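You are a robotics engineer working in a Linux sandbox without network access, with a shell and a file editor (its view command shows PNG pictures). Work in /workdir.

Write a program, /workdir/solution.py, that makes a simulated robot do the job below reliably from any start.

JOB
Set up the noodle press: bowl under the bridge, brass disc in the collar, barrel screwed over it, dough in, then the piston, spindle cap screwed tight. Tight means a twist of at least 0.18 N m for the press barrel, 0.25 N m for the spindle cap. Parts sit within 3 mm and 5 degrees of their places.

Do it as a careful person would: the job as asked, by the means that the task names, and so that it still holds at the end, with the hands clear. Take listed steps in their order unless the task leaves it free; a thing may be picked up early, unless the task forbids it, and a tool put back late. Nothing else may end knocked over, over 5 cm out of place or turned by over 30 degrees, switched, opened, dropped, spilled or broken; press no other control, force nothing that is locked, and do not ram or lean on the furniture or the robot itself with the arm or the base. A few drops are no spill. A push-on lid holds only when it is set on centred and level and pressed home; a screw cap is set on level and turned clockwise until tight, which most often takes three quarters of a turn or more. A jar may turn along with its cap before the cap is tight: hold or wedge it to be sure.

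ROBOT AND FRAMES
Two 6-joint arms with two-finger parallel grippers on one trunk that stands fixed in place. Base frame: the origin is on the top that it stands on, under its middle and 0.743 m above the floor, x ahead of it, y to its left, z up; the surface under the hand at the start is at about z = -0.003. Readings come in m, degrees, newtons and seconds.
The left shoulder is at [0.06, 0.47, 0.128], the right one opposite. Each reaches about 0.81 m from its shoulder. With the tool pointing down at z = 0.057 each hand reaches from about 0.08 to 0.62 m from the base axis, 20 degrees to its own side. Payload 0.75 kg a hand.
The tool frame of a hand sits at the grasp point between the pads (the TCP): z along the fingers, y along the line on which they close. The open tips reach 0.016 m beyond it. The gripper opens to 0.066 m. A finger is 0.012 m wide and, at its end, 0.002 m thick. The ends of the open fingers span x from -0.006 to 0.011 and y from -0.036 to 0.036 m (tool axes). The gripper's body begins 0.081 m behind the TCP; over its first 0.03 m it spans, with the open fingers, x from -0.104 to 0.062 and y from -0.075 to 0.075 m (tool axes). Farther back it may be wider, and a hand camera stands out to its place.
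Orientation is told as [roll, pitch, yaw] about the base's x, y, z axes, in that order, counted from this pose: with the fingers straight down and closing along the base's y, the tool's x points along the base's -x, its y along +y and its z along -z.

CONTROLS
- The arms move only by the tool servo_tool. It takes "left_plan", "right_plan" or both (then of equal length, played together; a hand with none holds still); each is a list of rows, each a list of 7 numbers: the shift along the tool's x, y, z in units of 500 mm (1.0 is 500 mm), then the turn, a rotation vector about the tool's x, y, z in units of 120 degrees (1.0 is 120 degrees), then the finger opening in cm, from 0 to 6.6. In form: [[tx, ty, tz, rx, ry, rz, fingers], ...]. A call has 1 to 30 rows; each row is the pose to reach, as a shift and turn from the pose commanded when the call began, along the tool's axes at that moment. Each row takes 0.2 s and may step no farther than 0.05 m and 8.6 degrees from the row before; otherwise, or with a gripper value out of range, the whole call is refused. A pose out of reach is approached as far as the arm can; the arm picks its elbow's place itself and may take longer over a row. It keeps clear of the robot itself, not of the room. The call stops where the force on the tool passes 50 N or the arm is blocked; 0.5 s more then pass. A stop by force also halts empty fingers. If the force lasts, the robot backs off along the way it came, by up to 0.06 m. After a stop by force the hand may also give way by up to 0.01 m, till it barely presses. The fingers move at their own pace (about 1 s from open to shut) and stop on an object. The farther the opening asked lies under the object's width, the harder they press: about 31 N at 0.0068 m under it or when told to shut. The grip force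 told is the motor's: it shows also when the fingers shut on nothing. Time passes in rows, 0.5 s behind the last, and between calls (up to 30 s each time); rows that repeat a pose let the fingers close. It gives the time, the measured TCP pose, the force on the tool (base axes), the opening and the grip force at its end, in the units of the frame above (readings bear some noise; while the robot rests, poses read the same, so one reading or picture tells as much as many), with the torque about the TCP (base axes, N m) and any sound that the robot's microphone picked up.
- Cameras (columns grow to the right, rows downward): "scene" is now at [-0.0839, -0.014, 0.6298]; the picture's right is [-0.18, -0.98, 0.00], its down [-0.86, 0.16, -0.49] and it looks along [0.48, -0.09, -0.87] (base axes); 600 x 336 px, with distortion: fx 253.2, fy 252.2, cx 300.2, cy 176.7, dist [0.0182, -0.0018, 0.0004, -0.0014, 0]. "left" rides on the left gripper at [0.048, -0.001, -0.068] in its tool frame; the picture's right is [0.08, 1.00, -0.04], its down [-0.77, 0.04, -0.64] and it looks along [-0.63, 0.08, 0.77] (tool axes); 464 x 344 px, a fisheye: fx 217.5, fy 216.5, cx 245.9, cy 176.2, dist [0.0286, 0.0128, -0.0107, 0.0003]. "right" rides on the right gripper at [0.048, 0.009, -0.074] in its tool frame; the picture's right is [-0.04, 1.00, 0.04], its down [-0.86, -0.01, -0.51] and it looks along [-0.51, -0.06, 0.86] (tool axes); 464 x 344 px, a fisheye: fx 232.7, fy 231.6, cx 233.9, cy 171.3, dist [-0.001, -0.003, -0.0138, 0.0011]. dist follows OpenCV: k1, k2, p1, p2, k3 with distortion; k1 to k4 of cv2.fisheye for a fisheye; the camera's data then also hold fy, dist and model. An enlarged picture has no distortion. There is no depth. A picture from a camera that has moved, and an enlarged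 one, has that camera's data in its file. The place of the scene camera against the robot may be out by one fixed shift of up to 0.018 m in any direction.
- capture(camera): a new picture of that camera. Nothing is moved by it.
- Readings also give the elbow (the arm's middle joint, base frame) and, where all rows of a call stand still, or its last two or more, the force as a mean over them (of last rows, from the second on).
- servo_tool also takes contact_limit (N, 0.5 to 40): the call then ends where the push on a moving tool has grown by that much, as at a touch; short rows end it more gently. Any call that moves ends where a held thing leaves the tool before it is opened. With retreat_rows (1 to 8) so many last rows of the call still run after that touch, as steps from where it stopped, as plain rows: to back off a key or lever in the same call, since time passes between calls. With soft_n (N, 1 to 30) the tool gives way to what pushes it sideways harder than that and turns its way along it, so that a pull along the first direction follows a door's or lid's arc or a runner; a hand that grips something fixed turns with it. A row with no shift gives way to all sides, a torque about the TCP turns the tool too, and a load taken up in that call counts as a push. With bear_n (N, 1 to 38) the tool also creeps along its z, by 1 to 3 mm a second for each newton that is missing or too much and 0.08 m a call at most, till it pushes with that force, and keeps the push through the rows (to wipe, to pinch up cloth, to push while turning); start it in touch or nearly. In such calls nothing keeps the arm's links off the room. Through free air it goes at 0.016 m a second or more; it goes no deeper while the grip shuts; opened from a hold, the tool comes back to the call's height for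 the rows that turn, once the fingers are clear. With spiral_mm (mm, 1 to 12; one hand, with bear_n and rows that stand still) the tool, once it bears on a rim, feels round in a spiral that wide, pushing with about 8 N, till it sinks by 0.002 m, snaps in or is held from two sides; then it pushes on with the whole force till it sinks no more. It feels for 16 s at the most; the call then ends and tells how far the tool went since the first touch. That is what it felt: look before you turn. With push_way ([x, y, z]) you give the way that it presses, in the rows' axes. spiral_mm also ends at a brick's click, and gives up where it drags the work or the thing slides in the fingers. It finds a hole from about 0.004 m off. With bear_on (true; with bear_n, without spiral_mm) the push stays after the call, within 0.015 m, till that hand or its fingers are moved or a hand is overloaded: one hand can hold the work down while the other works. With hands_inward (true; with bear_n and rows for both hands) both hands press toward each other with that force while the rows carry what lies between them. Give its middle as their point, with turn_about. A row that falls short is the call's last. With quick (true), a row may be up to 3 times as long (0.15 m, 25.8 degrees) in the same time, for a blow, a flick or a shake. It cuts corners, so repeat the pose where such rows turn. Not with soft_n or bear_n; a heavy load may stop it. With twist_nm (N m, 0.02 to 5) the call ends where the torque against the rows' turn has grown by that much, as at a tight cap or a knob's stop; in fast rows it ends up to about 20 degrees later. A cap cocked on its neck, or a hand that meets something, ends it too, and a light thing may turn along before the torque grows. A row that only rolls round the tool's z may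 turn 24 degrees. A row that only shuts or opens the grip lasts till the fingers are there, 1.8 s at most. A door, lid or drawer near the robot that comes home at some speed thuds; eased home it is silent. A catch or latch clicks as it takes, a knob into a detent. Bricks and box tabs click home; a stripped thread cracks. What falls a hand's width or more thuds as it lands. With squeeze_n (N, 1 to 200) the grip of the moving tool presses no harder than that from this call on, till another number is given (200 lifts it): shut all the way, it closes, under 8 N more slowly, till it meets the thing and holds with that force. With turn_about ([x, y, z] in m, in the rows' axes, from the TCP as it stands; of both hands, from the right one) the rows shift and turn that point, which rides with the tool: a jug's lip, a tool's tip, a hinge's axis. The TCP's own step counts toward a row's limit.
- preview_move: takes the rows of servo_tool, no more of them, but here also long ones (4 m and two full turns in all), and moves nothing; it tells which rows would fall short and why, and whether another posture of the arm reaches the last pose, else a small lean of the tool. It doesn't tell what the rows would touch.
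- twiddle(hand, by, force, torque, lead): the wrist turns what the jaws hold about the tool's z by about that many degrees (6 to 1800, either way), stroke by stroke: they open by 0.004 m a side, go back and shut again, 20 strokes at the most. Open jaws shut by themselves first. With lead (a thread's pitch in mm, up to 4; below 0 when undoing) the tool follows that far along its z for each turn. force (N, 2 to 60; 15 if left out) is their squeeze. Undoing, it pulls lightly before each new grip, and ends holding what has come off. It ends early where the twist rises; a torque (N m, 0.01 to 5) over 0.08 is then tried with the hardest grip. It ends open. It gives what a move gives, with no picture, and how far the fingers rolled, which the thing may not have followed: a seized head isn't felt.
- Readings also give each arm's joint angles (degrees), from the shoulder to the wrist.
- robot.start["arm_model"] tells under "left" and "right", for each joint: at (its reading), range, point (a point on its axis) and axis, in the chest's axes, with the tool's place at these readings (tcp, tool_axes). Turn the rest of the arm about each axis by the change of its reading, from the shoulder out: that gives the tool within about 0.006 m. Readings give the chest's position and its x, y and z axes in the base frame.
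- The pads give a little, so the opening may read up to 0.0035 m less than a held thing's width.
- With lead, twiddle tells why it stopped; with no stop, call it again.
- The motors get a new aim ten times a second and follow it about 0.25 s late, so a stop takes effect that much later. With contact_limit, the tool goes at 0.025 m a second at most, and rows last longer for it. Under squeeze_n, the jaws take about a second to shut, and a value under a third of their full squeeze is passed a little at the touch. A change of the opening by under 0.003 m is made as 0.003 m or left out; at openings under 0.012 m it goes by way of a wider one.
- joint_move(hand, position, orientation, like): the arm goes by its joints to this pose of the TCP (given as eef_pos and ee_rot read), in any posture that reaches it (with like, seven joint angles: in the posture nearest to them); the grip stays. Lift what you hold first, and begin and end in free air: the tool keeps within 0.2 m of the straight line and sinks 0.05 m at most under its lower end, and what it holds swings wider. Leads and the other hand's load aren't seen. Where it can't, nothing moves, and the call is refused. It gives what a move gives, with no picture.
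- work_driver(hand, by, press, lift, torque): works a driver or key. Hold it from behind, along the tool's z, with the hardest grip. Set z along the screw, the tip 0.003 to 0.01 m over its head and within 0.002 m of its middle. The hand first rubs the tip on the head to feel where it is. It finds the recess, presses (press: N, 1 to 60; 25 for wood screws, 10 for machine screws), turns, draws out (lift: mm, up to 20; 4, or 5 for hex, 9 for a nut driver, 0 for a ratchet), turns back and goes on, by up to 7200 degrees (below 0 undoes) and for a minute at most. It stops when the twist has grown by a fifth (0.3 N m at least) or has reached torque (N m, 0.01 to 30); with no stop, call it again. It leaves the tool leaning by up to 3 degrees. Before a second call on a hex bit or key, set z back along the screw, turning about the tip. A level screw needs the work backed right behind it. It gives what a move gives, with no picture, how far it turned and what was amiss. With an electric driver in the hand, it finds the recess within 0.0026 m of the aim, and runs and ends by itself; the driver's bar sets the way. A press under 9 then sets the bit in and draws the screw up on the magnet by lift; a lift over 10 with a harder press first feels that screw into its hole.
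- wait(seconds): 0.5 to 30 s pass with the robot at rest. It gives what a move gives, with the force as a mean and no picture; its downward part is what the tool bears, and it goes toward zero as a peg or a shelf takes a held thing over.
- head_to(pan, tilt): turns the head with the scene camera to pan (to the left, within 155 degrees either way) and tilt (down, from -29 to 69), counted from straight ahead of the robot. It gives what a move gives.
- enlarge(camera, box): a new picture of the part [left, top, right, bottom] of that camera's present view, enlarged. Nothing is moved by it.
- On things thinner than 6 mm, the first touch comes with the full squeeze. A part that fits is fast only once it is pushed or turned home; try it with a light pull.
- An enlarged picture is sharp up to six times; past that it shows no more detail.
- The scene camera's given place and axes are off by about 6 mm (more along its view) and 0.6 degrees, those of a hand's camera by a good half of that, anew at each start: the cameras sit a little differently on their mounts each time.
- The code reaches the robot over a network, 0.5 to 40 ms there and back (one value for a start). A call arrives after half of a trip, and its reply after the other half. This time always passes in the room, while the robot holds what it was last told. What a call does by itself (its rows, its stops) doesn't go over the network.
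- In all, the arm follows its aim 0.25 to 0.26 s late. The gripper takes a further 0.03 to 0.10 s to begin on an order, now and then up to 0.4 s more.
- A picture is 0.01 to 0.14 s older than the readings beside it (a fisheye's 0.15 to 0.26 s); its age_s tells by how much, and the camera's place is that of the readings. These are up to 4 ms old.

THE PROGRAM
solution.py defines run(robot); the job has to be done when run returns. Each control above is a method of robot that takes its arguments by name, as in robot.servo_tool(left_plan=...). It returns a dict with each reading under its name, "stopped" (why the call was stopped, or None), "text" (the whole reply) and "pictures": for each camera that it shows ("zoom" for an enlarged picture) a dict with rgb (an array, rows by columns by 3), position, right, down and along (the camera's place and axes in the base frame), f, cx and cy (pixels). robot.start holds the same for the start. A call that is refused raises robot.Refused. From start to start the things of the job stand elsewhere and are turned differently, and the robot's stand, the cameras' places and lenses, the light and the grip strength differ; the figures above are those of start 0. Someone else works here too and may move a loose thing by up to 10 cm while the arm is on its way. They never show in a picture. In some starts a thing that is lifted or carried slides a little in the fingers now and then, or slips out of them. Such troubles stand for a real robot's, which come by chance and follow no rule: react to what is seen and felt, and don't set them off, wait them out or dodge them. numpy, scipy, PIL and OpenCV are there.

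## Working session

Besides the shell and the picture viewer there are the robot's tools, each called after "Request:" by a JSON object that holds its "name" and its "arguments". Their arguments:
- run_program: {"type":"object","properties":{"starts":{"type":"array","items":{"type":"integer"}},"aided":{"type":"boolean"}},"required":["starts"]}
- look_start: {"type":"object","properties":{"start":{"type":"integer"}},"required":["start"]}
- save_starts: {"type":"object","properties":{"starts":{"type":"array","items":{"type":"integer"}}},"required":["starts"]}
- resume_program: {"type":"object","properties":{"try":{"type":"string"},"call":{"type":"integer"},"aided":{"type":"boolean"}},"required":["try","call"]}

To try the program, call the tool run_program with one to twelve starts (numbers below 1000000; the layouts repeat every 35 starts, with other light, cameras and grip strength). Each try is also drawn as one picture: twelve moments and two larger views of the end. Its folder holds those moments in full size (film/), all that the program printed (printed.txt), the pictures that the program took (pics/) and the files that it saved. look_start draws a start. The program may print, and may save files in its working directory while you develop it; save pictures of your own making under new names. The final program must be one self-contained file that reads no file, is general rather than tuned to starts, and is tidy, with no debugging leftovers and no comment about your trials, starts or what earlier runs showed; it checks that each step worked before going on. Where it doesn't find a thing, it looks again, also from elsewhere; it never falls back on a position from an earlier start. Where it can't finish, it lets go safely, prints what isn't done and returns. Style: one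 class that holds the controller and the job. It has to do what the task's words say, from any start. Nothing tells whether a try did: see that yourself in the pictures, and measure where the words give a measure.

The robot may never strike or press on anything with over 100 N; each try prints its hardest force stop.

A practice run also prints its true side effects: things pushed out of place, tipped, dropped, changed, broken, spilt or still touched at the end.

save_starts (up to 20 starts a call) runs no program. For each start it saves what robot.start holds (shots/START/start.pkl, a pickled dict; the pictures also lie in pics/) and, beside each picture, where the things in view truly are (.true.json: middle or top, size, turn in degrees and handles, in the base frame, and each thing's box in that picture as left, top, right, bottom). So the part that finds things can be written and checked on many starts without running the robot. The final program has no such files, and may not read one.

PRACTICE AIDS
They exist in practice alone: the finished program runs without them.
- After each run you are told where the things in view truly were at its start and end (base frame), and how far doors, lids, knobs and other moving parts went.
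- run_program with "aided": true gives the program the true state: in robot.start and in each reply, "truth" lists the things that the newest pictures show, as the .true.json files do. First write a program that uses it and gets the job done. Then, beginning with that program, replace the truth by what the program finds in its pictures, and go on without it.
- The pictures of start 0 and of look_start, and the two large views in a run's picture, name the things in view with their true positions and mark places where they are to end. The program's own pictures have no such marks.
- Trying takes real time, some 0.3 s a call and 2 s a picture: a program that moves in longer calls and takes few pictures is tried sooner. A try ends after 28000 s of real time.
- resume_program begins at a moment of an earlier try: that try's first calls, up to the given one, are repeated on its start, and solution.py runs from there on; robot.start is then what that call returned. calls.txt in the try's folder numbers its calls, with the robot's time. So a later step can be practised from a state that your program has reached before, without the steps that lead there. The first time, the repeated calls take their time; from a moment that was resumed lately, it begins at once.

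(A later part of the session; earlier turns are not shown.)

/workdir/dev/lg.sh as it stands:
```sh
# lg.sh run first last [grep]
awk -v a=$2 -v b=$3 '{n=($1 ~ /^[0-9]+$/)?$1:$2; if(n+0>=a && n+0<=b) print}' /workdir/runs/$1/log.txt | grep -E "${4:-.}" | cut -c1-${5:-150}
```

```bash
cd /workdir && sh dev/lg.sh 019_start35 4 153 . 150
```

```text
 4 move left n13 t7.8 [10. 318. 36.] miss [-1.5 1.5 -2. -0.9 -0. 0.3] F [5. -0. 4.] Mz 0.01 w 66.0 
== 4 t7.8 real4 cpu0 top9.7 size1.000 checkpoint bowl
 11 look scene stand sc 0.74 sh 1.00 odd 0 [0. 0.2 0.3 0.2 0.1 -0.] err [-2. -6.1 -24.] tilt 0.5/0
 12 look scene bridge sc 0.71 sh 1.00 odd 0 [0.2 -0.1 0.3 0.2 -0.2 -0.] err [1.5 -10.4 -23.1] tilt 0.9/0
 13 look scene bowl sc 0.61 sh 1.00 odd 0 [5.4 1.5 9.3 0.3 1.7 -0.9] err [-8.4 -11. -17.6] tilt 0.9/0
 14 look scene barrel sc 0.67 sh 1.00 odd 0 [0.4 -0.4 -5.9 -1.2 -0.2 -0.1] err [1.1 3.6 -24.9] tilt 92.9/93
 15 look scene cap sc 0.69 sh 1.00 odd 0 [-0.4 -0.1 -0.5 -0.1 -0.1 0.] err [0.8 8.6 -21.6] tilt 100.4/101
 16 look scene dough sc 0.88 sh 1.00 odd 0 [-1. -0.4 1.6 0.1 -0.1 0.] err [3.1 5.6 -21.2] tilt 0.6/0
 17 look scene piston sc 0.84 sh 1.00 odd 0 [-2.6 -2.5 7.9 0.9 -0.2 0.1] err [6.2 3.5 -23.] tilt 1.1/0
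 18 look scene disc sc 0.70 sh 1.00 odd 0 [-1. -1.7 7.9 0.9 -0.3 0.2] err [11.3 0.6 -31.6] tilt 0.6/0
 19 look scene steel disc sc 0.71 sh 0.97 odd 38 [-89. -35.5 22.4 0.4 -0.3 -0.1] 
= 19 seek scene [('stand', [184.0, -86.0, -15.0], 0), ('bowl', [148.0, -294.0, -10.0], 1), ('bridge', [389.0, -180.0, -14.0], 1), ('disc', [468.0, 87.
 20 move left n14 t31.8 [-32. -374. -64.] miss [1.8 -1. -3.1 0.8 -0.4 -0.6] F [-5. 5. -1.] Mz -0.16 w 66.0 
 21 look left stand sc 0.73 sh 1.00 odd 4 [1.1 6.4 -11.5 -0.3 0.5 1.8] err [-3.8 -4.6 -17.5] tilt 0.4/0
 22 move left n20 t36.9 [-195. 27. 15.] miss [-1.3 -0.7 0.8 -0.3 -0.5 0.3] F [1. -6. -0.] Mz -0.02 w 66.0 
 23 look left stand sc 0.69 sh 0.74 odd 5 [6.8 1.2 -5. -0.1 -0.6 1.8] err [-6. -3.4 -13.8] tilt 0.6/0
 24 move left n12 t40.3 [167. -104. 48.] miss [3.8 -1.7 -3.2 0.6 0.4 0.4] F [-6. 10. -6.] Mz 0.1 w 66.0 
 25 look left stand sc 0.76 sh 0.72 odd 2 [1.9 -1.1 -4.7 0.2 0. 0.] err [-5.5 -6.1 -12.5] tilt 0.6/0
 26 move left n19 t45.2 [54. 457. 13.] miss [-0.1 -0.1 -4.8 -1.3 0.5 -0.4] F [5. -1. 3.] Mz 0.01 w 66.0 
== 26 t45.2 real51 cpu21 top-15.9 size1.000 checkpoint bowl
 27 look scene stand sc 0.74 sh 1.00 odd 0 [0.1 0. 0.3 -0. 0.2 -0.] err [-5.5 -6.1 -12.5] tilt 0.6/0
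 28 look scene bowl sc 0.63 sh 1.00 odd 0 [-0. 0. -0. -0.1 -0. 0.] err [-10.9 -12.6 -9.7] tilt 1.1/0
 29 look scene bridge sc 0.70 sh 1.00 odd 0 [-0.1 0. -0.2 -0.1 0. 0.] err [-1.7 -10.2 -12.5] tilt 0.9/0
 30 look scene disc sc 0.91 sh 0.32 odd 1 [0.1 0. -0.5 -0.6 -2.1 1.2] err [11.9 1.2 -24.3] tilt 1.3/0
 31 look scene barrel sc 0.67 sh 1.00 odd 0 [0.1 -0. -0.3 -0. -0. -0.] err [-1.9 3.5 -14.4] tilt 92.9/93
 32 look scene dough sc 0.88 sh 1.00 odd 0 [0.1 0. -0.3 0. 0. -0.] err [0.5 6.2 -10.5] tilt 0.6/0
 33 look scene piston sc 0.84 sh 1.00 odd 0 [-0.1 -0.2 0.4 0.1 0.1 -0.] err [5.5 4.8 -13.7] tilt 1.1/0
 34 look scene cap sc 0.69 sh 1.00 odd 0 [-0. -0. -0.1 0. -0.1 -0.] err [-2.4 9.1 -10.3] tilt 100.4/101
 35 look scene steel disc sc 0.70 sh 0.99 odd 1 [-0.7 -0.7 1.7 0.3 -0.1 0.1] 
 36 move right n11 t50.6 [13. 253. -57.] miss [-2.9 0.6 -4.3 -0.6 0.4 -0.1] F [-8. -3. -2.] Mz -0.09 w 66.0 
 37 look right stand sc 0.63 sh 0.97 odd 11 [21.4 14.7 6.6 -1.8 -2.2 4.2] err [-4.9 -5.1 -8.4] tilt 0.4/0
 38 move right n19 t55.5 [-225. 15. -45.] miss [2.6 -2.1 0.4 0.3 -0.9 0.2] F [-0. 6. 1.] Mz -0.13 w 66.0 
 39 look right stand sc 0.69 sh 1.00 odd 6 [-8.1 3.7 7. 0.1 -0.2 -1.4] err [-4. -3.4 -5.3] tilt 0.5/0
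 40 move right n26 t61.8 [71. 15. 18.] miss [-2.1 0.3 -2.7 -0.5 0.3 0.3] F [-4. -5. -3.] Mz -0.02 w 66.0 
 41 look right stand sc 0.71 sh 1.00 odd 8 [5.5 -4.7 -5.8 0.3 -0.1 0.1] err [-3.1 -2.9 -3.4] tilt 0.6/0
 42 move right n16 t66.1 [148. -277. 96.] miss [0.7 -0.6 -1.9 0.9 0.6 -0.4] F [0. 1. -4.] Mz -0.02 w 66.0 
== 42 t66.1 real68 cpu25 top-6.7 size0.987 checkpoint bowl
 43 look scene stand sc 0.74 sh 1.00 odd 0 [-0. 0. 0.3 0.1 -0.2 0.] err [-3.1 -3. -3.4] tilt 0.5/0
 44 look scene bowl sc 0.62 sh 1.00 odd 0 [-0. 0.1 -0.2 -0.1 0.1 -0.1] err [-7.9 -7.1 0.5] tilt 0.9/0
 45 look scene bridge sc 0.70 sh 1.00 odd 0 [-0.1 0. -0.1 -0. 0. 0.] err [-1.8 -6. -2.3] tilt 0.9/0
 46 look scene disc sc 0.85 sh 0.22 odd 1 [-0.4 0.6 1.6 -1.5 -1.9 0.9] err [10.3 1.8 -15.6] tilt 1.4/0
 47 look scene barrel sc 0.66 sh 1.00 odd 0 [0. -0. -0.1 0. -0. -0.] err [-0.3 3.7 -6.2] tilt 92.8/93
 48 look scene dough sc 0.88 sh 1.00 odd 0 [-0. 0. -0.1 -0. -0. 0.] err [0.6 4.9 -2.9] tilt 0.5/0
 49 look scene piston sc 0.84 sh 1.00 odd 0 [-0. 0. -0. 0. -0. 0.] err [3.9 3.8 -5.9] tilt 1.0/0
 50 look scene cap sc 0.69 sh 1.00 odd 0 [0.1 -0. -0.2 0. 0. 0.] err [-1.2 6.9 -2.9] tilt 100.4/101
 51 look scene steel disc sc 0.72 sh 0.97 odd 0 [-0. -0.2 0.8 0.2 -0. 0.] 
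 52 move right n15 t73.3 [-263. 176. -156.] miss [1.7 -2.3 -0.6 -0.3 -1.4 0.2] F [-2. 6. 1.] Mz -0.1 w 66.0 
 53 look right bowl sc 0.58 sh 0.91 odd 11 [-5.2 1.5 4.7 0.7 -0.5 -0.7] err [-4.5 -5.3 -1.3] tilt 1.1/0
 54 move right n2 t74.7 [10. 4. -24.] miss [0.3 -0.2 -1.4 -0.4 0. -0.2] F [-1. 1. 3.] Mz -0.09 w 17.4 
 55 look right bowl sc 0.62 sh 0.82 odd 1 [-0.3 0.9 0.3 -0.1 -0.1 -0.] err [-4.3 -4.8 -1.2] tilt 1.0/0
 56 move right n2 t76.1 [1. 1. -1.] miss [0.2 -0.3 -1.2 -0. -0. 0.3] F [0. 0. 2.] Mz -0.06 w 17.4 
 56 settled in 1 [-0.1 -0.1 -0.2 -0.6 0.1 0.]
 57 move right n4 t77.7 [8. -2. -27.] miss [-1.1 -0.5 -0.2 -0.3 -0.1 0.1] F [0. 2. 4.] Mz -0.09 w 17.4 
 58 grip right 0.0 -> 1.9 33.0
 59 move right n5 t81.0 [-0. -0. 40.] miss [0.7 -1.3 -0.3 0.2 0.5 -0.4] F [-0. -1. -6.] Mz 0.04 w 1.9 
 60 look right bowl sc 0.58 sh 0.66 odd 4 [0.6 2. -1.1 0.8 -1.9 -2.6] err [-4. -4.6 -0.3] tilt 2.5/3
 61 move right n12 t84.7 [35. 183. 7.] miss [-1.1 -1. -2.8 -0.6 0.1 -0.1] F [-1. -6. -1.] Mz 0.0 w 1.9 
 62 look right bowl sc 0.55 sh 0.67 odd 1 [0.6 -0.4 -1. 0.8 0.1 0.5] err [-1.3 -4.4 0.4] tilt 1.3/1
 63 move left n17 t89.5 [-12. -445. -165.] miss [1.6 1.1 -7.6 1.2 -0.2 -0.1] F [-7. 6. 1.] Mz -0.21 w 66.0 
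 64 look left stand sc 0.61 sh 0.82 odd 5 [0.1 2.2 -2.1 -0.2 0.3 0.1] err [-1.4 -1.4 -3.4] tilt 0.3/0
 64 look left bowl sc 0.73 sh 0.87 odd 22 [4.4 1.2 -4.7 -0.3 -0.4 -0.2] err [0.6 -0.1 -2.2] tilt 1.4/1
 65 move right n3 t91.4 [-1. -4. -16.] miss [0.9 1.3 0.4 -0. -0.5 0.2] F [0. 8. -2.] Mz -0.07 w 1.9 
 66 look right stand sc 0.73 sh 0.43 odd 15 [-2.4 0.4 0.4 0.7 0.3 0.2] err [-1.7 -0.6 -3.2] tilt 0.4/0
 66 look right bowl sc 0.57 sh 0.67 odd 1 [0.5 0.5 -0.5 -0.2 0.1 -0.] err [-2.8 -0.6 -3.] tilt 0.4/1
 67 look left stand sc 0.64 sh 0.76 odd 13 [0.9 0.9 -1.9 -0. 0.5 -0.1] err [-1.6 -0.4 -3.] tilt 0.4/0
 67 look left bowl sc 0.69 sh 0.85 odd 11 [1. 1.7 -1.6 -0.1 -0.3 0.1] err [-2.3 -0.4 -3.2] tilt 0.2/1
 68 move right n2 t93.7 [1. -0. -3.] miss [0.1 0.4 0.1 0.3 0.2 0.3] F [0. 1. 2.] Mz -0.07 w 1.9 
 69 move right n2 t94.8 [0. -1. -0.] miss [-0.5 -0.5 -1.1 -0.3 0.2 -0.] F [-0. 2. 2.] Mz -0.01 w 1.9 
 70 move right n2 t96.0 [1. 0. 2.] miss [-0.5 0.3 -0.3 0.1 0.1 -0.3] F [-0. 0. 2.] Mz -0.07 w 1.9 
 71 move right n2 t97.1 [0. 0. 0.] miss [-0. -0. -0.4 -0.1 -0.1 0.1] F [-0. 0. 1.] Mz -0.07 w 1.9 
 71 settled in 4 [0. 0. 0.7 -0.5 0.2 -0.1]
 72 move right n3 t98.5 [-0. -0. -12.] miss [0.6 0.7 2.6 0. -0.2 0.2] F [1. 1. 7.] Mz -0.12 w 1.9 
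 73 look left stand sc 0.64 sh 0.59 odd 2 [0.3 0.5 -1. 0. 0.2 -0.] err [-1.5 -0.3 -3.] tilt 0.4/0
 73 look left bowl sc 0.66 sh 0.79 odd 1 [0.5 0.9 -0.8 -0.2 -0.1 0.3] err [-1.5 -0.3 -2.9] tilt 0.0/1
= 73 seated bowl True [-1.5 0.1 0.7] 0.4
 74 grip right 10.9 -> 10.9 0.1
 75 move right n5 t102.2 [-12. -5. 43.] miss [0.6 -1.8 0. -0.2 -0. -0.3] F [0. 1. -5.] Mz 0.07 w 10.9 
 76 look left stand sc 0.63 sh 0.63 odd 1 [0.1 0.3 -0.5 0. 0.1 -0.] err [-1.4 -0.3 -2.9] tilt 0.4/0
 77 look left bowl sc 0.62 sh 0.59 odd 1 [0.7 0.1 -2. 0.3 -0. -0.7] err [-1.1 0.9 -2.9] tilt 0.8/0
 78 look right stand sc 0.69 sh 0.45 odd 5 [-1.2 -0.7 0.7 0.5 -0. 0.] err [-1.3 -0. -2.7] tilt 0.4/0
 78 look right bowl sc 0.56 sh 0.81 odd 4 [1.9 -0.8 -1.1 -0. 0.1 0.1] err [-2.3 -0.5 -3.4] tilt 0.8/0
= 78 seated bowl True [-0.1 -0.4 0.] 0.5
 79 move left n17 t107.5 [13. 444. 173.] miss [-2.3 3.5 -1.1 -1.4 -0.2 -0.] F [5. -1. 1.] Mz -0.01 w 66.0 
 80 move right n19 t112.0 [213. -346. 155.] miss [0.3 1.1 -5.3 1.2 0.7 0.3] F [0. 1. -4.] Mz -0.02 w 65.5 
== 80 t112.0 real118 cpu33 top1.7 size0.979 checkpoint bridge
 81 look scene stand sc 0.77 sh 0.61 odd 1 [0.7 0.3 0.6 0.1 0. -0.1] err [-1.4 -0.4 -2.9] tilt 0.3/0
 82 look scene bridge sc 0.70 sh 1.00 odd 0 [-0. 0. -0.1 -0. 0.1 0.] err [-1.5 -2.1 -1.8] tilt 0.6/0
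 83 look scene disc sc 0.78 sh 0.23 odd 1 [-0.6 -0.1 1.5 0.1 0.5 -0.6] err [10.1 4.3 -14.] tilt 1.7/0
 84 look scene barrel sc 0.67 sh 1.00 odd 0 [0.1 0. -0.3 -0. 0. 0.] err [0.6 4.6 -4.4] tilt 92.7/93
 85 look scene dough sc 0.88 sh 1.00 odd 0 [0.1 0.1 -0.3 -0. -0. 0.] err [0.3 5. -0.1] tilt 0.4/0
 86 look scene piston sc 0.85 sh 1.00 odd 0 [-0. -0. 0.2 -0. -0. 0.] err [2.5 4.4 -2.7] tilt 0.8/0
 87 look scene cap sc 0.68 sh 1.00 odd 0 [0.1 0.1 -0.1 -0. -0. -0.] err [-0.8 6.3 0.] tilt 100.6/101
 88 look scene steel disc sc 0.71 sh 0.97 odd 0 [-0.1 -0.1 0.7 0.1 -0.2 0.1] 
 89 move right n13 t117.5 [53. 275. -175.] miss [3.1 -1.3 -1. -1. -0. 0.1] F [-6. -5. -0.] Mz 0.0 w 65.5 
 90 look right bridge sc 0.67 sh 0.93 odd 1 [0.6 -1. 1.5 -0.1 0.7 0.2] err [-1.4 -2.2 -2.9] tilt 0.8/0
 91 move right n2 t119.0 [-3. 1. -24.] miss [-0.9 1.1 1.4 0.4 0.1 0.1] F [0. 2. 2.] Mz 0.04 w 65.5 
 92 look right bridge sc 0.65 sh 0.91 odd 0 [0.2 -0.3 -0.4 -0.1 0.2 0.2] err [-1.7 -2.4 -2.7] tilt 0.9/0
 93 move right n2 t120.5 [0. -2. -4.] miss [0.6 -1.6 -1.6 -0.1 -0. -0.4] F [-1. -1. 2.] Mz 0.01 w 65.5 
 94 move right n2 t121.6 [-0. 2. 0.] miss [0.4 -0.8 -1.4 -0.3 0. -0.4] F [-0. -1. 2.] Mz 0.05 w 65.5 
 95 move right n2 t122.8 [-0. 1. 2.] miss [-0.3 0.7 -2. 0.2 0.1 0.2] F [3. 3. 1.] Mz -0.01 w 65.5 
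 96 move right n2 t123.9 [0. -1. 2.] miss [0.5 0. -2.7 0.1 -0. 0.] F [4. 3. 2.] Mz 0.02 w 65.5 
 97 move right n2 t125.1 [-0. -0. 3.] miss [-1.1 0.2 2.3 0.2 -0. -0.1] F [2. 2. 3.] Mz 0.02 w 65.5 
 98 move right n2 t126.2 [1. 0. -2.] miss [0. 0.3 1.5 0.3 -0.2 0.1] F [2. 2. 3.] Mz 0.0 w 65.5 
 99 move right n2 t127.4 [-0. -0. -2.] miss [-0.5 -0.2 -0.9 -0.1 0.1 0.1] F [-2. -2. 1.] Mz -0.01 w 65.5 
 99 settled in 7 [-0.7 -0.1 -1.2 0.2 -0.1 0.1]
 100 move right n4 t128.9 [1. 0. -27.] miss [-2.2 -3.2 -1.7 -0.5 0.4 0.2] F [2. 1. 3.] Mz -0.01 w 65.5 
 101 grip right 0.0 -> 53.6 32.9
TEXT 102 ['stopped in row 6 (right hand): the held thing left the tool; the commanded pose is now the measured one']
 102 move right n5 t132.5 [-0. -0. 40.] miss [-1.1 0.3 -3.5 -0.3 0.1 -0.1] F [3. 5. 1.] Mz -0.02 w 0.0 
== 102 t132.5 SETBACK stopped in row 6 (right hand): the held thing left the tool; the commanded pose is now the measured one ['pick', 'reach', 'move'
 103 grip right 0.0 -> 0.0 23.8
 104 grip right 62.4 -> 61.9 0.0
 105 move right n5 t137.3 [1. 0. 45.] miss [-1.2 -0.7 -4.8 -0.5 0.5 0.1] F [0. 0. -5.] Mz 0.02 w 61.9 
 106 move right n13 t140.7 [-47. -271. 162.] miss [-1.4 -2.5 -0.2 1. -0.2 0.2] F [7. 0. 3.] Mz -0.03 w 65.8 
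== 106 t140.7 real143 cpu36 top3.2 size0.979 checkpoint bridge
 107 look scene stand sc 0.78 sh 0.62 odd 0 [0.1 0.1 0.6 0. 0. -0.] err [-1.5 -0.6 -3.] tilt 0.4/0
 108 look scene bridge sc 0.70 sh 1.00 odd 170 [1.2 18.3 30.4 0.2 0.3 0.3] err [-2.7 -2. -1.] tilt 0.8/0
 109 look scene disc sc 0.83 sh 0.22 odd 0 [0.2 -0.3 1.6 -0. -0.3 0.2] err [10.3 4. -14.6] tilt 1.8/0
 110 look scene barrel sc 0.67 sh 1.00 odd 0 [0.1 0. -0.1 0. -0. -0.] err [0.4 4.6 -4.2] tilt 92.8/93
 111 look scene dough sc 0.88 sh 1.00 odd 0 [0.1 0. -0.2 -0. -0. 0.] err [0.1 4.9 0.1] tilt 0.5/0
 112 look scene piston sc 0.85 sh 1.00 odd 0 [0.1 0.1 -0.2 -0.1 -0. 0.] err [2.3 4.4 -2.8] tilt 0.9/0
 113 look scene cap sc 0.69 sh 1.00 odd 0 [0. -0. -0. -0. -0. 0.] err [-1. 6.3 0.4] tilt 100.5/101
 114 look scene steel disc sc 0.71 sh 1.00 odd 0 [-0. -0.1 0.4 0.1 -0.1 0.] 
 115 move right n13 t146.1 [51. 277. -180.] miss [1. -0.1 -0.9 -0.7 -0.2 -0.2] F [-6. -5. -0.] Mz -0.05 w 65.8 
 116 look right bridge sc 0.67 sh 0.92 odd 1 [-0.5 -1.2 1.7 -0.1 0.4 0.] err [-2.1 -2.3 -2.4] tilt 0.8/0
 117 move right n2 t147.6 [-0. -0. -24.] miss [2.1 0.5 -0.3 0.2 0.3 -0.1] F [3. 2. 2.] Mz 0.02 w 65.8 
 118 look right bridge sc 0.68 sh 0.91 odd 0 [-0.1 -0.5 0.2 -0.1 -0.1 -0.1] err [-2.2 -2.5 -2.7] tilt 0.7/0
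 119 move right n2 t149.0 [-2. -1. -3.] miss [1.1 -1.2 1.1 0.2 -0.2 -0.2] F [2. -0. 3.] Mz -0.01 w 65.8 
 120 move right n2 t150.2 [-1. 1. 0.] miss [0.2 -0.8 -0.4 -0. 0. -0.1] F [2. 1. 2.] Mz -0.02 w 65.8 
 121 move right n2 t151.3 [-0. 1. 0.] miss [-1.3 -1.4 -1.7 -0.4 0.4 0.1] F [-3. -4. -0.] Mz -0.02 w 65.8 
 122 move right n2 t152.5 [2. 1. -0.] miss [-0. 0.4 -0.3 0. 0.1 0.] F [-1. -2. 2.] Mz 0.02 w 65.8 
 122 settled in 4 [0.1 0.3 -0.7 -0.1 0.8 0.1]
 123 move right n4 t154.1 [-0. -0. -27.] miss [-0.2 -1.4 -1.5 -0.5 -0. 0.1] F [1. 0. 4.] Mz 0.01 w 65.8 
 124 grip right 0.0 -> 53.6 32.8
 125 move right n5 t157.1 [-0. -0. 40.] miss [-1.3 -2.8 -7.2 -0.7 0.8 -0.3] F [1. 0. -8.] Mz -0.01 w 53.6 
 126 look right bridge sc 0.61 sh 0.87 odd 2 [2.3 0.8 -0.6 -0.2 -0.1 -0.3] err [-1.3 -2.2 -1.9] tilt 1.3/1
 127 move right n9 t160.1 [-198. 94. 86.] miss [-0.2 -0.6 2. 0. -0.8 0.1] F [1. 1. -1.] Mz 0.01 w 53.6 
 128 look right bridge sc 0.64 sh 0.88 odd 27 [0. -4.1 3.9 0.6 0.1 -0.2] err [-0.8 -1. -0.8] tilt 0.2/0
 129 move left n17 t164.8 [-9. -447. -93.] miss [0.6 -0.8 -7.5 0.9 -0. -0.3] F [-8. 7. -1.] Mz -0.2 w 66.0 
 130 look left stand sc 0.79 sh 0.47 odd 2 [0.7 -0.5 0.2 0.1 -0.4 -0.2] err [-1.5 -0.6 -3.1] tilt 0.5/0
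 130 look left bridge sc 0.70 sh 0.93 odd 3 [1.1 0.4 -0.8 -0.3 0.4 0.6] err [-0.2 -0.2 -1.3] tilt 0.5/0
 131 move right n3 t166.7 [1. 1. -17.] miss [1.6 1.5 0.5 0.3 -0.3 -0.1] F [0. 2. 1.] Mz 0.0 w 53.6 
 132 look right stand BAD 0.00 sh 0.00 odd 0 [0. 0. 0. 0. 0. 0.] err [-1.5 -0.6 -3.] tilt 0.6/0
 132 look right bridge sc 0.63 sh 0.86 odd 0 [0. -0. -0.1 0.2 0.2 0.1] err [-0.4 -0.2 -0.8] tilt 0.6/1
 133 look left stand sc 0.79 sh 0.45 odd 2 [-0.5 -0.2 -0.2 0. -0.4 -0.3] err [-1.5 -0.5 -3.] tilt 0.6/0
 133 look left bridge sc 0.71 sh 0.93 odd 2 [0.6 -0. -0.6 0. 0.3 0.] err [-0.2 0.4 -0.9] tilt 0.6/1
 134 move right n2 t168.9 [-1. -1. -4.] miss [-0.7 -0.3 0.3 0.2 0.1 -0.] F [0. 1. 0.] Mz 0.01 w 53.6 
 135 move right n2 t170.1 [1. 0. -0.] miss [-0.4 -0.9 -2.9 -0.6 0.2 -0.] F [-1. -1. -2.] Mz -0.01 w 53.6 
 136 move right n2 t171.3 [0. 1. 2.] miss [-0. -0.4 -2.3 -0.3 0.2 -0.4] F [-0. 0. -0.] Mz 0.03 w 53.6 
 137 move right n2 t172.4 [0. 0. 3.] miss [-0. 0.4 -0.6 0.2 -0.1 0.1] F [2. 2. -1.] Mz 0.02 w 53.6 
 137 settled in 4 [-0. 0.1 0.1 0. 0.2 0.1]
 138 move right n8 t174.8 [-0. 0. -30.] miss [1. 0.1 2.7 0.1 -0. 0.] F [0. 2. 3.] Mz -0.04 w 53.6 
 139 look left stand sc 0.76 sh 0.41 odd 0 [-0.3 0. -0.1 -0. -0.1 -0.] err [-1.5 -0.4 -2.8] tilt 0.6/0
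 139 look left bridge sc 0.65 sh 0.91 odd 2 [1. 0.5 -0.7 0. 0.4 0.2] err [-0.8 1.1 -2.1] tilt 0.6/0
= 139 seated bridge True [-1.5 0.6 0.2] 0.4
 140 grip right 62.3 -> 62.5 0.1
 141 move right n5 t178.4 [0. -1. 45.] miss [-2. -1.4 0.7 -0.3 -0. 0.1] F [0. -1. -5.] Mz 0.0 w 62.5 
 142 look left stand sc 0.77 sh 0.40 odd 0 [-0.2 -0. -0. -0. -0.1 -0.1] err [-1.6 -0.4 -2.6] tilt 0.7/0
 143 look left bridge sc 0.64 sh 0.97 odd 0 [0.3 0.3 -0.4 -0.2 0. 0.3] err [-0.4 1.4 -1.2] tilt 0.4/0
 144 look right stand sc 0.84 sh 0.20 odd 3 [0.1 1.1 1.2 0. -0.2 0.] err [-1.5 -0.2 -2.4] tilt 0.7/0
 144 look right bridge sc 0.67 sh 0.91 odd 7 [-0.2 -1.7 -0.9 0.6 -0. -0.] err [-1.3 0.7 -1.7] tilt 0.3/0
= 144 seated bridge True [-0.5 0.7 -0.6] 0.4
 145 move left n17 t183.7 [11. 444. 101.] miss [0.4 -0.1 -0.1 -1. 0.3 0.] F [6. -1. 3.] Mz -0.01 w 66.0 
 146 move right n17 t187.8 [152. -362. 123.] miss [0.2 -1.4 -2.8 1.2 0.2 0.] F [7. 0. 3.] Mz -0.02 w 65.5 
== 146 t187.8 real200 cpu43 top3.1 size0.977 checkpoint disc
 147 look scene stand sc 0.82 sh 0.31 odd 1 [0.4 -0. 0.8 0.1 -0.1 0.2] err [-1.3 -0.4 -2.5] tilt 0.6/0
 148 look scene disc sc 0.85 sh 0.20 odd 0 [-0.4 -0.2 1.1 -0. 0.2 -0.2] err [9.9 4.4 -15.2] tilt 1.7/0
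 149 look scene barrel sc 0.67 sh 1.00 odd 0 [0. -0. -0.2 0. 0. 0.] err [0.2 4.5 -4.1] tilt 92.9/93
 150 look scene dough sc 0.88 sh 1.00 odd 0 [0. -0. -0.1 0. 0. -0.] err [-0.3 4.7 -0.] tilt 0.6/0
 151 look scene piston sc 0.85 sh 1.00 odd 0 [0. 0. -0.1 0. 0. -0.] err [1.7 4.3 -3.2] tilt 1.0/0
 152 look scene cap sc 0.69 sh 1.00 odd 0 [0.1 0. -0.2 -0. -0.1 -0.] err [-1.3 6. 0.5] tilt 100.4/101
 153 look scene steel disc sc 0.71 sh 0.97 odd 0 [-0. -0.1 0.4 0. -0. 0.] 
== 153 t187.8 SETBACK there is no way to take the disc ['expect']
== 153 t187.8 real207 cpu45 top3.0 size0.977 checkpoint disc
```

```bash
cd /workdir && grep -E "^=|TEXT|REFUSED" runs/019_start8/log.txt | cut -c1-170 | head -70
```

```text
== 4 t7.7 real4 cpu0 top9.7 size1.000 checkpoint bowl
= 19 seek scene [('stand', [183.0, -36.0, -12.0], 0), ('bowl', [144.0, -271.0, -9.0], 1), ('bridge', [340.0, -227.0, -11.0], 0), ('disc', [471.0, -9.0, -7.0], 1), ('barre
== 27 t54.5 real57 cpu23 top-12.2 size0.986 checkpoint bowl
== 45 t81.8 real77 cpu27 top-3.2 size0.969 checkpoint bowl
= route bowl cost 0.4 ('right', 18) None
= 79 seated bowl False [1.6 1.2 0.7] 0.6
= 91 seated bowl True [0.5 1.3 1.] 1.4
= 96 seated bowl True [2. 0.6 0.3] 0.6
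== 98 t152.4 real153 cpu38 top4.5 size0.972 checkpoint bridge
= route bridge cost 0.5 ('right', 0) None
TEXT 120 ['stopped in row 5 (right hand): the held thing left the tool; the commanded pose is now the measured one']
== 120 t173.0 SETBACK stopped in row 5 (right hand): the held thing left the tool; the commanded pose is now the measured one ['pick', 'reach', 'move', 'expect']
== 124 t181.0 real178 cpu40 top3.2 size0.972 checkpoint bridge
= route bridge cost 0.3 ('right', 0) None
= 157 seated bridge True [0. 0.8 0.4] 0.2
= 162 seated bridge True [0.5 0.8 -0.] 0.2
== 164 t230.1 real240 cpu47 top3.1 size0.973 checkpoint disc
= route disc cost 1.3 ('left', 15) None
= 200 seated disc False [2.2 1. 4.5] 1.2
= 213 seated disc True [0.2 -0.3 -0.1] 0.0
= 218 seated disc True [0.8 -0.4 0.1] 0.1
== 221 t303.3 real326 cpu56 top5.6 size0.974 checkpoint barrel
= route barrel cost 1.8 ('left', 45) None
== 229 t309.6 SETBACK the barrel is not where it was ['pick', 'sight']
== 230 t314.1 real339 cpu58 top5.8 size0.974 checkpoint barrel
= 242 seek scene [('barrel', [428.0, 247.0, 32.0], 92)]
= route barrel cost 1.6 ('left', 30) None
TEXT 253 ['stopped in row 8 (left hand): the held thing left the tool; the commanded pose is now the measured one']
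== 253 t334.8 SETBACK stopped in row 8 (left hand): the held thing left the tool; the commanded pose is now the measured one ['insert', 'carry', 'travel', 'move', 'expect
== 259 t347.7 real373 cpu63 top5.6 size0.975 checkpoint barrel
= 272 seek scene [('barrel', [408.0, 220.0, 34.0], 92)]
= route barrel cost 1.5 ('left', 30) None
TEXT 286 ['stopped in row 1 (left hand): the held thing left the tool; the commanded pose is now the measured one']
== 286 t371.5 SETBACK stopped in row 1 (left hand): the held thing left the tool; the commanded pose is now the measured one ['insert', 'carry', 'travel', 'move', 'expect
== 292 t384.1 real412 cpu69 top5.2 size0.975 checkpoint barrel
= 305 seek scene [('barrel', [327.0, 258.0, 34.0], 92)]
= route barrel cost 1.6 ('left', 30) None
= 332 seated barrel True [0.7 0.3 4.9] 0.2
= 337 seated barrel True [-0.2 0.2 4.5] 0.1
== 340 t446.9 real474 cpu78 top5.1 size0.974 checkpoint barrel
TEXT 359 ['stopped in row 10 (left hand): the torque grew by the amount asked; the commanded pose is now the measured one']
= 363 seated barrel False [0.1 0.2 4.1] 0.2
TEXT 411 ['stopped in row 21 (left hand): the held thing left the tool; the commanded pose is now the measured one']
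== 421 t598.2 SETBACK the barrel is not seen ['screw', 'expect']
== 424 t611.5 real640 cpu88 top3.8 size0.975 checkpoint barrel
= 435 seek scene [('stand', None)]
= 441 seek left [('stand', None)]
= 449 seek right [('stand', None)]
= 455 seek left [('stand', None)]
= 463 seek right [('stand', None)]
== 464 t646.5 SETBACK the stand is not found ['survey', 'expect']
== 464 t646.5 real720 cpu103 top3.8 size0.975 checkpoint barrel
= 474 seek scene [('stand', None)]
= 480 seek left [('stand', None)]
= 488 seek right [('stand', None)]
= 494 seek left [('stand', None)]
= 502 seek right [('stand', None)]
== 503 t682.0 SETBACK the stand is not found ['survey', 'expect']
== 503 t682.0 real766 cpu119 top3.8 size0.975 checkpoint barrel
= 513 seek scene [('stand', None)]
= 519 seek left [('stand', None)]
= 527 seek right [('stand', None)]
= 533 seek left [('stand', None)]
= 541 seek right [('stand', None)]
== 542 t718.0 SETBACK the stand is not found ['survey', 'expect']
== 542 t718.0 real813 cpu135 top3.8 size0.975 checkpoint barrel
= 552 seek scene [('stand', None)]
= 558 seek left [('stand', None)]
= 566 seek right [('stand', None)]
= 572 seek left [('stand', None)]
```

```bash
cd /workdir && sh dev/lg.sh 019_start8 243 258 . 150; echo ...; sh dev/lg.sh 019_start8 280 288 . 150; echo ...; sh dev/lg.sh 019_start8 340 424 . 150 | grep -v "n2 t"
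```

```text
 243 move left n20 t323.4 [81. -90. -203.] miss [-0.5 -2.7 -0.2 -0.2 0.3 -0.4] F [2. 1. 3.] Mz -0.17 w 65.9 
 244 look left barrel sc 0.85 sh 1.00 odd 7 [-2.6 5.1 0.7 -0.7 -0.8 0.] err [-0.6 3.3 2.8] tilt 92.4/93
 245 move left n1 t324.5 [-0. -17. -7.] miss [0.3 0.5 -1. 0.2 -0. 0.1] F [2. 0. 3.] Mz -0.19 w 62.9 
 246 look left barrel sc 0.77 sh 1.00 odd 0 [-0.1 0.4 0.3 -0. -0. -0.] err [-0.6 3.2 3.1] tilt 92.4/93
 247 move left n2 t325.9 [-0. -4. -0.] miss [-1. 1.1 -1.1 -0.1 0.5 0.] F [-1. 1. 2.] Mz -0.19 w 62.9 
 248 move left n2 t327.1 [1. -1. 1.] miss [0.3 -0.2 -0.5 0.2 -0.1 0.1] F [1. 1. 2.] Mz -0.12 w 62.9 
 248 settled in 2 [0.3 -0. -0.4 -0. -0. 0.1]
 249 move left n4 t328.6 [-1. -25. -12.] miss [1. 0.4 -0.4 0. 0.1 0.4] F [1. 1. 2.] Mz -0.11 w 62.9 
 250 grip left 0.0 -> 47.5 32.4
 251 move left n5 t331.9 [1. -0. 40.] miss [-1. 0.2 -3.5 0.5 0.2 -0.3] F [0. -1. -8.] Mz 0.17 w 47.5 
 252 look left barrel sc 0.78 sh 1.00 odd 1 [2.3 -0. 0.2 0.1 0.4 0.] err [-1.9 3.6 3.1] tilt 91.6/92
TEXT 253 ['stopped in row 8 (left hand): the held thing left the tool; the commanded pose is now the measured one']
 253 move left n32 t334.8 [-265. -342. 115.] miss [250.3 259.3 -83.2 -18.4 85.2 97.5] F [-3. 0. -0.] Mz 0.16 w 0.0 
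== 253 t334.8 SETBACK stopped in row 8 (left hand): the held thing left the tool; the commanded pose is now the measured one ['insert', 'carry', 'trav
 254 grip left 0.0 -> 0.0 25.5
 255 grip left 56.8 -> 56.4 0.0
 256 move left n5 t339.4 [7. 30. 32.] miss [-1. -0.8 -3.2 0.1 0.3 0.1] F [1. -0. -4.] Mz 0.21 w 56.4 
 257 grip left 66.4 -> 65.9 0.0
 258 move left n4 t342.3 [5. 20. 22.] miss [-0.4 -0.1 0.4 -0. 0.3 0.1] F [-0. 0. -4.] Mz 0.18 w 65.9 
...
 280 move left n2 t363.9 [-0. 1. 1.] miss [-0.2 0.3 0. 0.1 0.3 0.1] F [6. 1. -4.] Mz -0.15 w 62.9 
 281 move left n2 t365.1 [0. 0. 0.] miss [0.1 0. 0.1 -0.1 -0. -0.1] F [3. 1. -4.] Mz -0.11 w 62.9 
 281 settled in 5 [0.6 1.6 1.1 0.1 0.2 -0.5]
 282 move left n5 t366.9 [-9. -25. -14.] miss [1. -0.4 -0.1 0.3 0.1 0.1] F [2. 0. 2.] Mz -0.18 w 62.9 
 283 grip left 0.0 -> 48.3 33.0
 284 move left n5 t369.9 [0. -0. 40.] miss [-2.1 1.2 -2.1 0.2 0.3 -0.7] F [0. -1. -4.] Mz 0.15 w 49.1 
 285 look left barrel BAD 0.34 sh 1.00 odd 5 [6.1 1.6 1.9 -3.5 3.6 3.7] err [11.3 -15. 41.1] tilt 92.1/93
TEXT 286 ['stopped in row 1 (left hand): the held thing left the tool; the commanded pose is now the measured one']
 286 move left n30 t371.5 [-264. -312. 112.] miss [263.7 310.4 -108.8 -9.5 116.6 107.9] F [-0. -0. -1.] Mz 0.0 w 0.0 
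== 286 t371.5 SETBACK stopped in row 1 (left hand): the held thing left the tool; the commanded pose is now the measured one ['insert', 'carry', 'trav
 287 grip left 0.0 -> 0.0 23.0
 288 grip left 56.8 -> 57.2 0.2
...
 340 move left n40 t446.9 [201. 457. 73.] miss [0.2 -0.3 -1.6 -0.7 -0.2 -0.1] F [5. -1. 1.] Mz -0.01 w 65.6 
== 340 t446.9 real474 cpu78 top5.1 size0.974 checkpoint barrel
 341 look scene stand sc 0.85 sh 0.30 odd 0 [-0.1 -0.1 0.2 0.1 0.1 -0.2] err [-1.2 0.7 -0.3] tilt 0.6/0
 342 look scene dough sc 0.88 sh 1.00 odd 0 [0. 0. -0.1 0. -0. 0.] err [-4. 0.4 2.6] tilt 0.6/0
 343 look scene piston sc 0.79 sh 1.00 odd 0 [0. -0. -0.1 0. 0. -0.] err [-2.3 0.4 1.7] tilt 0.8/0
 344 look scene cap sc 0.61 sh 1.00 odd 0 [0.8 0.1 -1.4 0.1 0.1 0.1] err [-4.6 0.8 1.7] tilt 106.0/106
 345 look scene steel disc sc 0.57 sh 1.00 odd 0 [-0.1 -0.1 0.5 0. -0. 0.] err [18.8 6.6 -24.] tilt 2.8/0
 346 move left n23 t453.8 [-184. -483. -48.] miss [0.9 -0.6 -9. 1.5 -0.8 -0.2] F [-3. 13. -6.] Mz 0.01 w 65.6 
 347 move right n15 t457.9 [-64. 374. -142.] miss [-0.2 -1.9 -4.1 -0.6 -0.4 0.2] F [-6. -5. 1.] Mz -0.14 w 65.9 
 348 look right bridge sc 0.76 sh 0.49 odd 1 [0.7 -0.9 -0.9 0.2 0.1 -0.1] err [-0.9 -0.3 -0.9] tilt 0.8/0
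 348 look right barrel sc 0.86 sh 0.56 odd 2 [-0.4 0.3 -0.1 0.6 -0.1 -0.] err [-1.1 -0.2 -0.5] tilt 0.7/0
 349 look left barrel sc 0.80 sh 1.00 odd 2 [1.5 0.5 -0. 0.3 0.2 0.2] err [-1.3 0.1 -0.6] tilt 0.6/0
 356 settled in 7 [-0.6 1.9 -0.9 0.2 0.5 -0.]
 357 move left n4 t468.3 [1. -2. -27.] miss [1.6 1.1 -1.2 0.5 0. 0.] F [3. -15. 3.] Mz -0.01 w 65.6 
 358 grip left 0.0 -> 48.6 32.6
TEXT 359 ['stopped in row 10 (left hand): the torque grew by the amount asked; the commanded pose is now the measured one']
 359 move left n56 t472.9 [-1. -1. -3.] miss [1.5 0.2 3.5 0. -2.3 -76.5] F [-0. -2. 1.] Mz -0.02 w 48.6 {'twist_nm': 0.28}
 360 grip left 66.0 -> 65.9 0.1
 361 move left n4 t475.8 [-0. -0. 32.] miss [-0.3 0.8 -0.6 -0. 0. -0.] F [-3. 12. -6.] Mz 0.03 w 65.9 
 362 look left barrel sc 0.82 sh 0.96 odd 1 [1.2 -0.8 -1.2 0.2 0.1 0.3] err [-0.5 1. -0.5] tilt 0.5/0
 363 look right bridge sc 0.76 sh 0.50 odd 1 [-0.7 0.1 0.2 -0.1 -0.3 -0.3] err [-0.3 0.7 -1.] tilt 0.7/0
 363 look right barrel sc 0.81 sh 0.56 odd 1 [-0.3 0.4 0.2 0. 0. -0.] err [-0.5 0.6 -0.8] tilt 0.5/0
= 363 seated barrel False [0.1 0.2 4.1] 0.2
 364 move left n8 t479.0 [-2. -1. 1.] miss [0.5 -0.3 0.4 0. 0.1 0.2] F [-3. 13. -5.] Mz 0.0 w 65.9 
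 365 look left barrel sc 0.80 sh 1.00 odd 1 [0.6 -0.1 -0.2 0.2 0. 0.] err [-0.6 0.7 -0.9] tilt 0.6/0
 371 settled in 6 [-0.2 0.1 0.5 0. 0. 0.1]
 372 move left n5 t488.0 [0. 0. -29.] miss [-0.5 0.4 0. -0.1 0. 0.1] F [3. -14. 3.] Mz 0.01 w 65.9 
 373 grip left 0.0 -> 48.6 33.0
 375 move left n56 t502.9 [1. -1. -4.] miss [-0.7 0.7 2. 0.1 -0.2 0.] F [1. -4. 5.] Mz 0.03 w 48.6 {'twist_nm': 0.28}
 376 grip left 66.0 -> 65.6 0.1
 377 move left n4 t506.0 [-0. -0. 32.] miss [0.4 -0.2 5.1 -0.6 -0.1 -0.] F [-3. 12. -5.] Mz -0.01 w 65.6 
 378 look left barrel sc 0.80 sh 0.94 odd 0 [0.3 -0.1 -0.3 0.2 -0. -0.] err [-1.7 0.6 -0.5] tilt 0.7/0
 379 look right bridge sc 0.81 sh 0.47 odd 3 [-0.1 0.2 0.3 1. 0.2 0.6] err [-1.2 0.6 -1.1] tilt 0.2/0
 379 look right barrel sc 0.84 sh 0.56 odd 0 [0. -0.1 -0.2 0.2 0.1 -0.1] err [-1.4 0.6 -0.5] tilt 0.7/0
 381 move left n56 t519.5 [1. -1. -5.] miss [-1.9 -0.2 0.1 0.1 0.1 -0.1] F [-1. 10. -4.] Mz 0.0 w 65.6 
 382 look left barrel sc 0.80 sh 0.95 odd 0 [1.1 -0.1 -0.1 0.1 0.1 0.1] err [-1.5 0.6 -0.5] tilt 0.7/0
 389 settled in 7 [0.1 -1.3 2.2 -0.9 -0.3 -0.1]
 390 move left n5 t529.6 [-0. 1. -30.] miss [0.7 -1.6 -0.8 -0.4 0. 0.2] F [2. -9. 2.] Mz -0.01 w 65.6 
 391 grip left 0.0 -> 48.1 33.1
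 393 move left n56 t544.2 [-1. 1. -2.] miss [0.5 0.6 1.3 -0.1 0.1 0.3] F [0. -2. -0.] Mz 0.05 w 48.1 {'twist_nm': 0.28}
 394 grip left 66.0 -> 65.9 0.0
 395 move left n4 t547.3 [0. -0. 32.] miss [0.3 0.4 3.8 -0.2 -0.2 -0.] F [-3. 13. -4.] Mz 0.01 w 65.9 
 396 look left barrel sc 0.79 sh 0.97 odd 1 [-0.1 1.4 0.7 0.1 -0.1 -0.] err [-0.8 -0.9 -1.1] tilt 1.0/0
 397 look right bridge sc 0.80 sh 0.46 odd 5 [0.7 -1.2 0.7 0.5 -0. -0.3] err [-0.7 -0.7 -1.2] tilt 0.1/0
 397 look right barrel sc 0.84 sh 0.57 odd 0 [0.2 -0.3 0.1 0.5 0. -0.1] err [-1. -0.5 -1.2] tilt 0.8/0
 399 move left n56 t560.8 [-1. 0. -3.] miss [0.5 -0.3 -3.5 0.5 0.1 0.1] F [-0. 1. 2.] Mz -0.01 w 65.9 
 400 look left barrel sc 0.79 sh 0.94 odd 1 [0.9 0.5 0.4 -0.1 0.2 0.2] err [-1.1 -0.4 -1.2] tilt 0.8/0
 407 settled in 7 [1.2 0.6 -2.8 1.2 -0.2 0.1]
 408 move left n4 t570.6 [-1. -0. -25.] miss [-0.2 -1.2 2.7 -0.7 0. 0.1] F [2. -15. 3.] Mz 0.0 w 65.9 
 409 grip left 0.0 -> 47.5 32.7
TEXT 411 ['stopped in row 21 (left hand): the held thing left the tool; the commanded pose is now the measured one']
 411 move left n56 t585.0 [0. 1. -7.] miss [32.7 5.1 7.7 -1.4 0.4 49.8] F [2. -5. 2.] Mz -0.03 w 0.0 {'twist_nm': 0.28}
 412 grip left 66.0 -> 65.6 0.0
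 413 move left n4 t588.4 [-1. 0. 32.] miss [-0.3 1.2 -1. 0. 0.1 0.2] F [-2. 11. -5.] Mz -0.04 w 65.6 
 414 look left barrel sc 0.84 sh 0.96 odd 24 [1.5 -7. -6.2 0.2 -0.2 -0.2] err [-7.7 2.5 -0.9] tilt 0.4/0
 415 look right bridge BAD 0.16 sh 0.45 odd 281 [1. -8.2 0.9 2.9 -2.1 -8.2] err [-8.7 3. -1.1] tilt 0.2/0
 415 look right barrel sc 0.76 sh 0.57 odd 67 [-0.2 7.1 -3.6 -0.8 -0.2 0.3] err [-0.9 -0.1 -0.8] tilt 0.1/0
 416 move right n1 t590.4 [8. -1. 0.] miss [0.5 -1.6 1.3 -0. -0.5 -0.4] F [-7. -5. 0.] Mz -0.11 w 65.9 
 417 look right bridge BAD 0.25 sh 0.41 odd 289 [-6.5 -9.1 -5.1 1.8 -6.4 -0.2] err [-8.6 3. -1.1] tilt 0.2/0
 417 look right barrel sc 0.77 sh 0.57 odd 0 [-0.1 0.3 -0. -0.4 -0. -0.] err [-0.9 -0.1 -0.8] tilt 0.2/0
 418 move right n15 t594.6 [-11. -6. 21.] miss [-2. -0.5 -2.2 -0.2 0.7 0.2] F [6. 4. -4.] Mz 0.2 w 65.9 
 419 look right bridge BAD 0.33 sh 0.42 odd 112 [15.7 3.8 8.3 -5.4 -0.1 0.6] err [-8.6 3. -1.1] tilt 0.3/0
 419 look right barrel sc 0.82 sh 1.00 odd 1 [1.5 0.3 -0.5 -0.1 -0.1 -0.3] err [-0.9 -0.2 -0.5] tilt 0.4/0
 420 move right n11 t598.2 [-95. -122. 29.] miss [-0.1 -0.8 3.1 0.9 -0.9 0.1] F [5. 4. -1.] Mz 0.12 w 65.9 
 421 look right bridge BAD 0.20 sh 0.44 odd 233 [14.9 10.2 -0.3 -3.7 4.4 6.9] err [-8.7 2.9 -1.] tilt 0.2/0
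 421 look right barrel sc 0.76 sh 0.95 odd 5 [3.2 0.4 -0.8 0.2 -0.4 0.3] err [-1.2 -0.5 0.] tilt 0.4/0
== 421 t598.2 SETBACK the barrel is not seen ['screw', 'expect']
 422 move right n20 t603.5 [165. -237. 98.] miss [2.7 2.7 -2.3 0.3 0.8 -0.2] F [-4. -1. -4.] Mz 0.01 w 65.9 
 424 move left n32 t611.5 [154. 479. 64.] miss [-0.5 -0.3 -0.5 -0.8 0.1 -0.2] F [6. -1. 4.] Mz -0.03 w 65.6 
== 424 t611.5 real640 cpu88 top3.8 size0.975 checkpoint barrel
```

```bash
cd /workdir && ls -l --time-style=full-iso solution.py runs/019_start*/log.txt | cut -c25-; for s in 1 35 8; do tail -1 runs/019_start$s/log.txt; done; cat dev/plan0.py | head -40; sh dev/lg.sh 019_start1 19 48 "look (left|right)|==" 150
```

```text
 82466 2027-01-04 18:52:17.265406706 +0000 runs/019_start1/log.txt
 26954 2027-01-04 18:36:17.337366218 +0000 runs/019_start35/log.txt
 59426 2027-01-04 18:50:41.245402656 +0000 runs/019_start8/log.txt
 71885 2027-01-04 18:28:29.050743646 +0000 solution.py
== 908 t979.7 real1246 cpu153 top8.9 size0.968 end ['piston', 'cap']
== 237 t187.8 real284 cpu69 top2.5 size0.977 end ['disc', 'barrel', 'dough', 'piston', 'cap']
== 777 t927.9 real1151 cpu227 top3.8 size0.975 end ['barrel', 'dough', 'piston', 'cap']
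# offline: routes for all layouts from the truth
import sys,glob,pickle,json
exec(''.join(open(f).read() for f in sorted(glob.glob('/workdir/src/*.py')))+open('dev/tail.py').read())
class Fake:
    Refused=KeyError
    def __init__(s,d): s.start=d
    def head_to(s,**k): pass
    def capture(s,**k): return s.start
def world(n):
    d=pickle.load(open(f'shots/{n}/start.pkl','rb')); T={TRUE.get(t['name'],t['name']):t for t in json.load(open(f'shots/{n}/pics/000_scene.true.json'))['things']}
    s=NoodlePress(Fake(d)); s.state[0]=(T['bridge']['size'][0]/.170-1)*100
    for k,t in T.items():
        if k in PARTS: s.add(k,[1]*6,tpose(t))
    b=T['blue board']; s.board.top=b['foot_top_z'][1]*1000
    s.board.sides=ConvexHull(apply(pose(turn(b['yaw']*Z),np.array(b['centre'])*1000),grid((-500,500),(-500,500),[0])*b['size'])[:,:2]).equations
    for a in s.arms.values(): a.reading=PARKED
    return s
if __name__=='__main__':
  for n in [n for n in list(range(35))+[39] if n not in(4,26)][int(sys.argv[1])::2]:
    s=world(n); o=str(n); t0=time.time()
    for name in ORDER:
        c,h,spot=s.route(name); o+=f' {name[:3]} {c:.1f}'+(f'{h.hand[0]}{180-angle(h.grip[:3,2],Z):.0f}' if h else '')+('' if spot is None else '*')
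        s.add(name,[1]*6,s.seat(name))
        if PARTS[name].twist: h,g=s.plan_stroke(name); o+=f'({h[0]}{len(g)},{180-angle(g[0][:3,2],Z):.0f})'
    print(o,f'{time.time()-t0:.0f}s')
 21 look left stand sc 0.74 sh 1.00 odd 14 [-21.8 0.1 -8.8 2.6 -0.8 -3.4] err [4.9 5.9 -10.4] tilt 0.7/0
 24 look left stand sc 0.70 sh 1.00 odd 8 [-16.3 -13.5 1.8 1. -2. -0.6] err [8.9 2.8 -9.2] tilt 0.3/0
 26 look left stand sc 0.80 sh 1.00 odd 15 [9.2 9. 9.6 -0.5 0.4 -0.4] err [8.1 1.2 -2.3] tilt 0.3/0
== 28 t53.3 real55 cpu22 top-10.6 size0.983 checkpoint bowl
 39 look right stand sc 0.76 sh 0.99 odd 29 [-35.7 -28.1 13.9 0.4 -5.1 -3.5] err [-3.2 -2.2 -39.] tilt 5.0/0
 42 look right stand sc 0.56 sh 0.83 odd 30 [-15. -42.6 -31.4 4.9 -1.3 -3.3] err [4.5 28.8 -7.5] tilt 3.5/0
 44 look right stand sc 0.81 sh 0.91 odd 65 [16.7 1.2 -14.1 1. 0.2 0.8] err [-1.7 8.9 -4.] tilt 3.8/0
== 45 t79.5 real75 cpu25 top1.9 size0.988 checkpoint bowl
```

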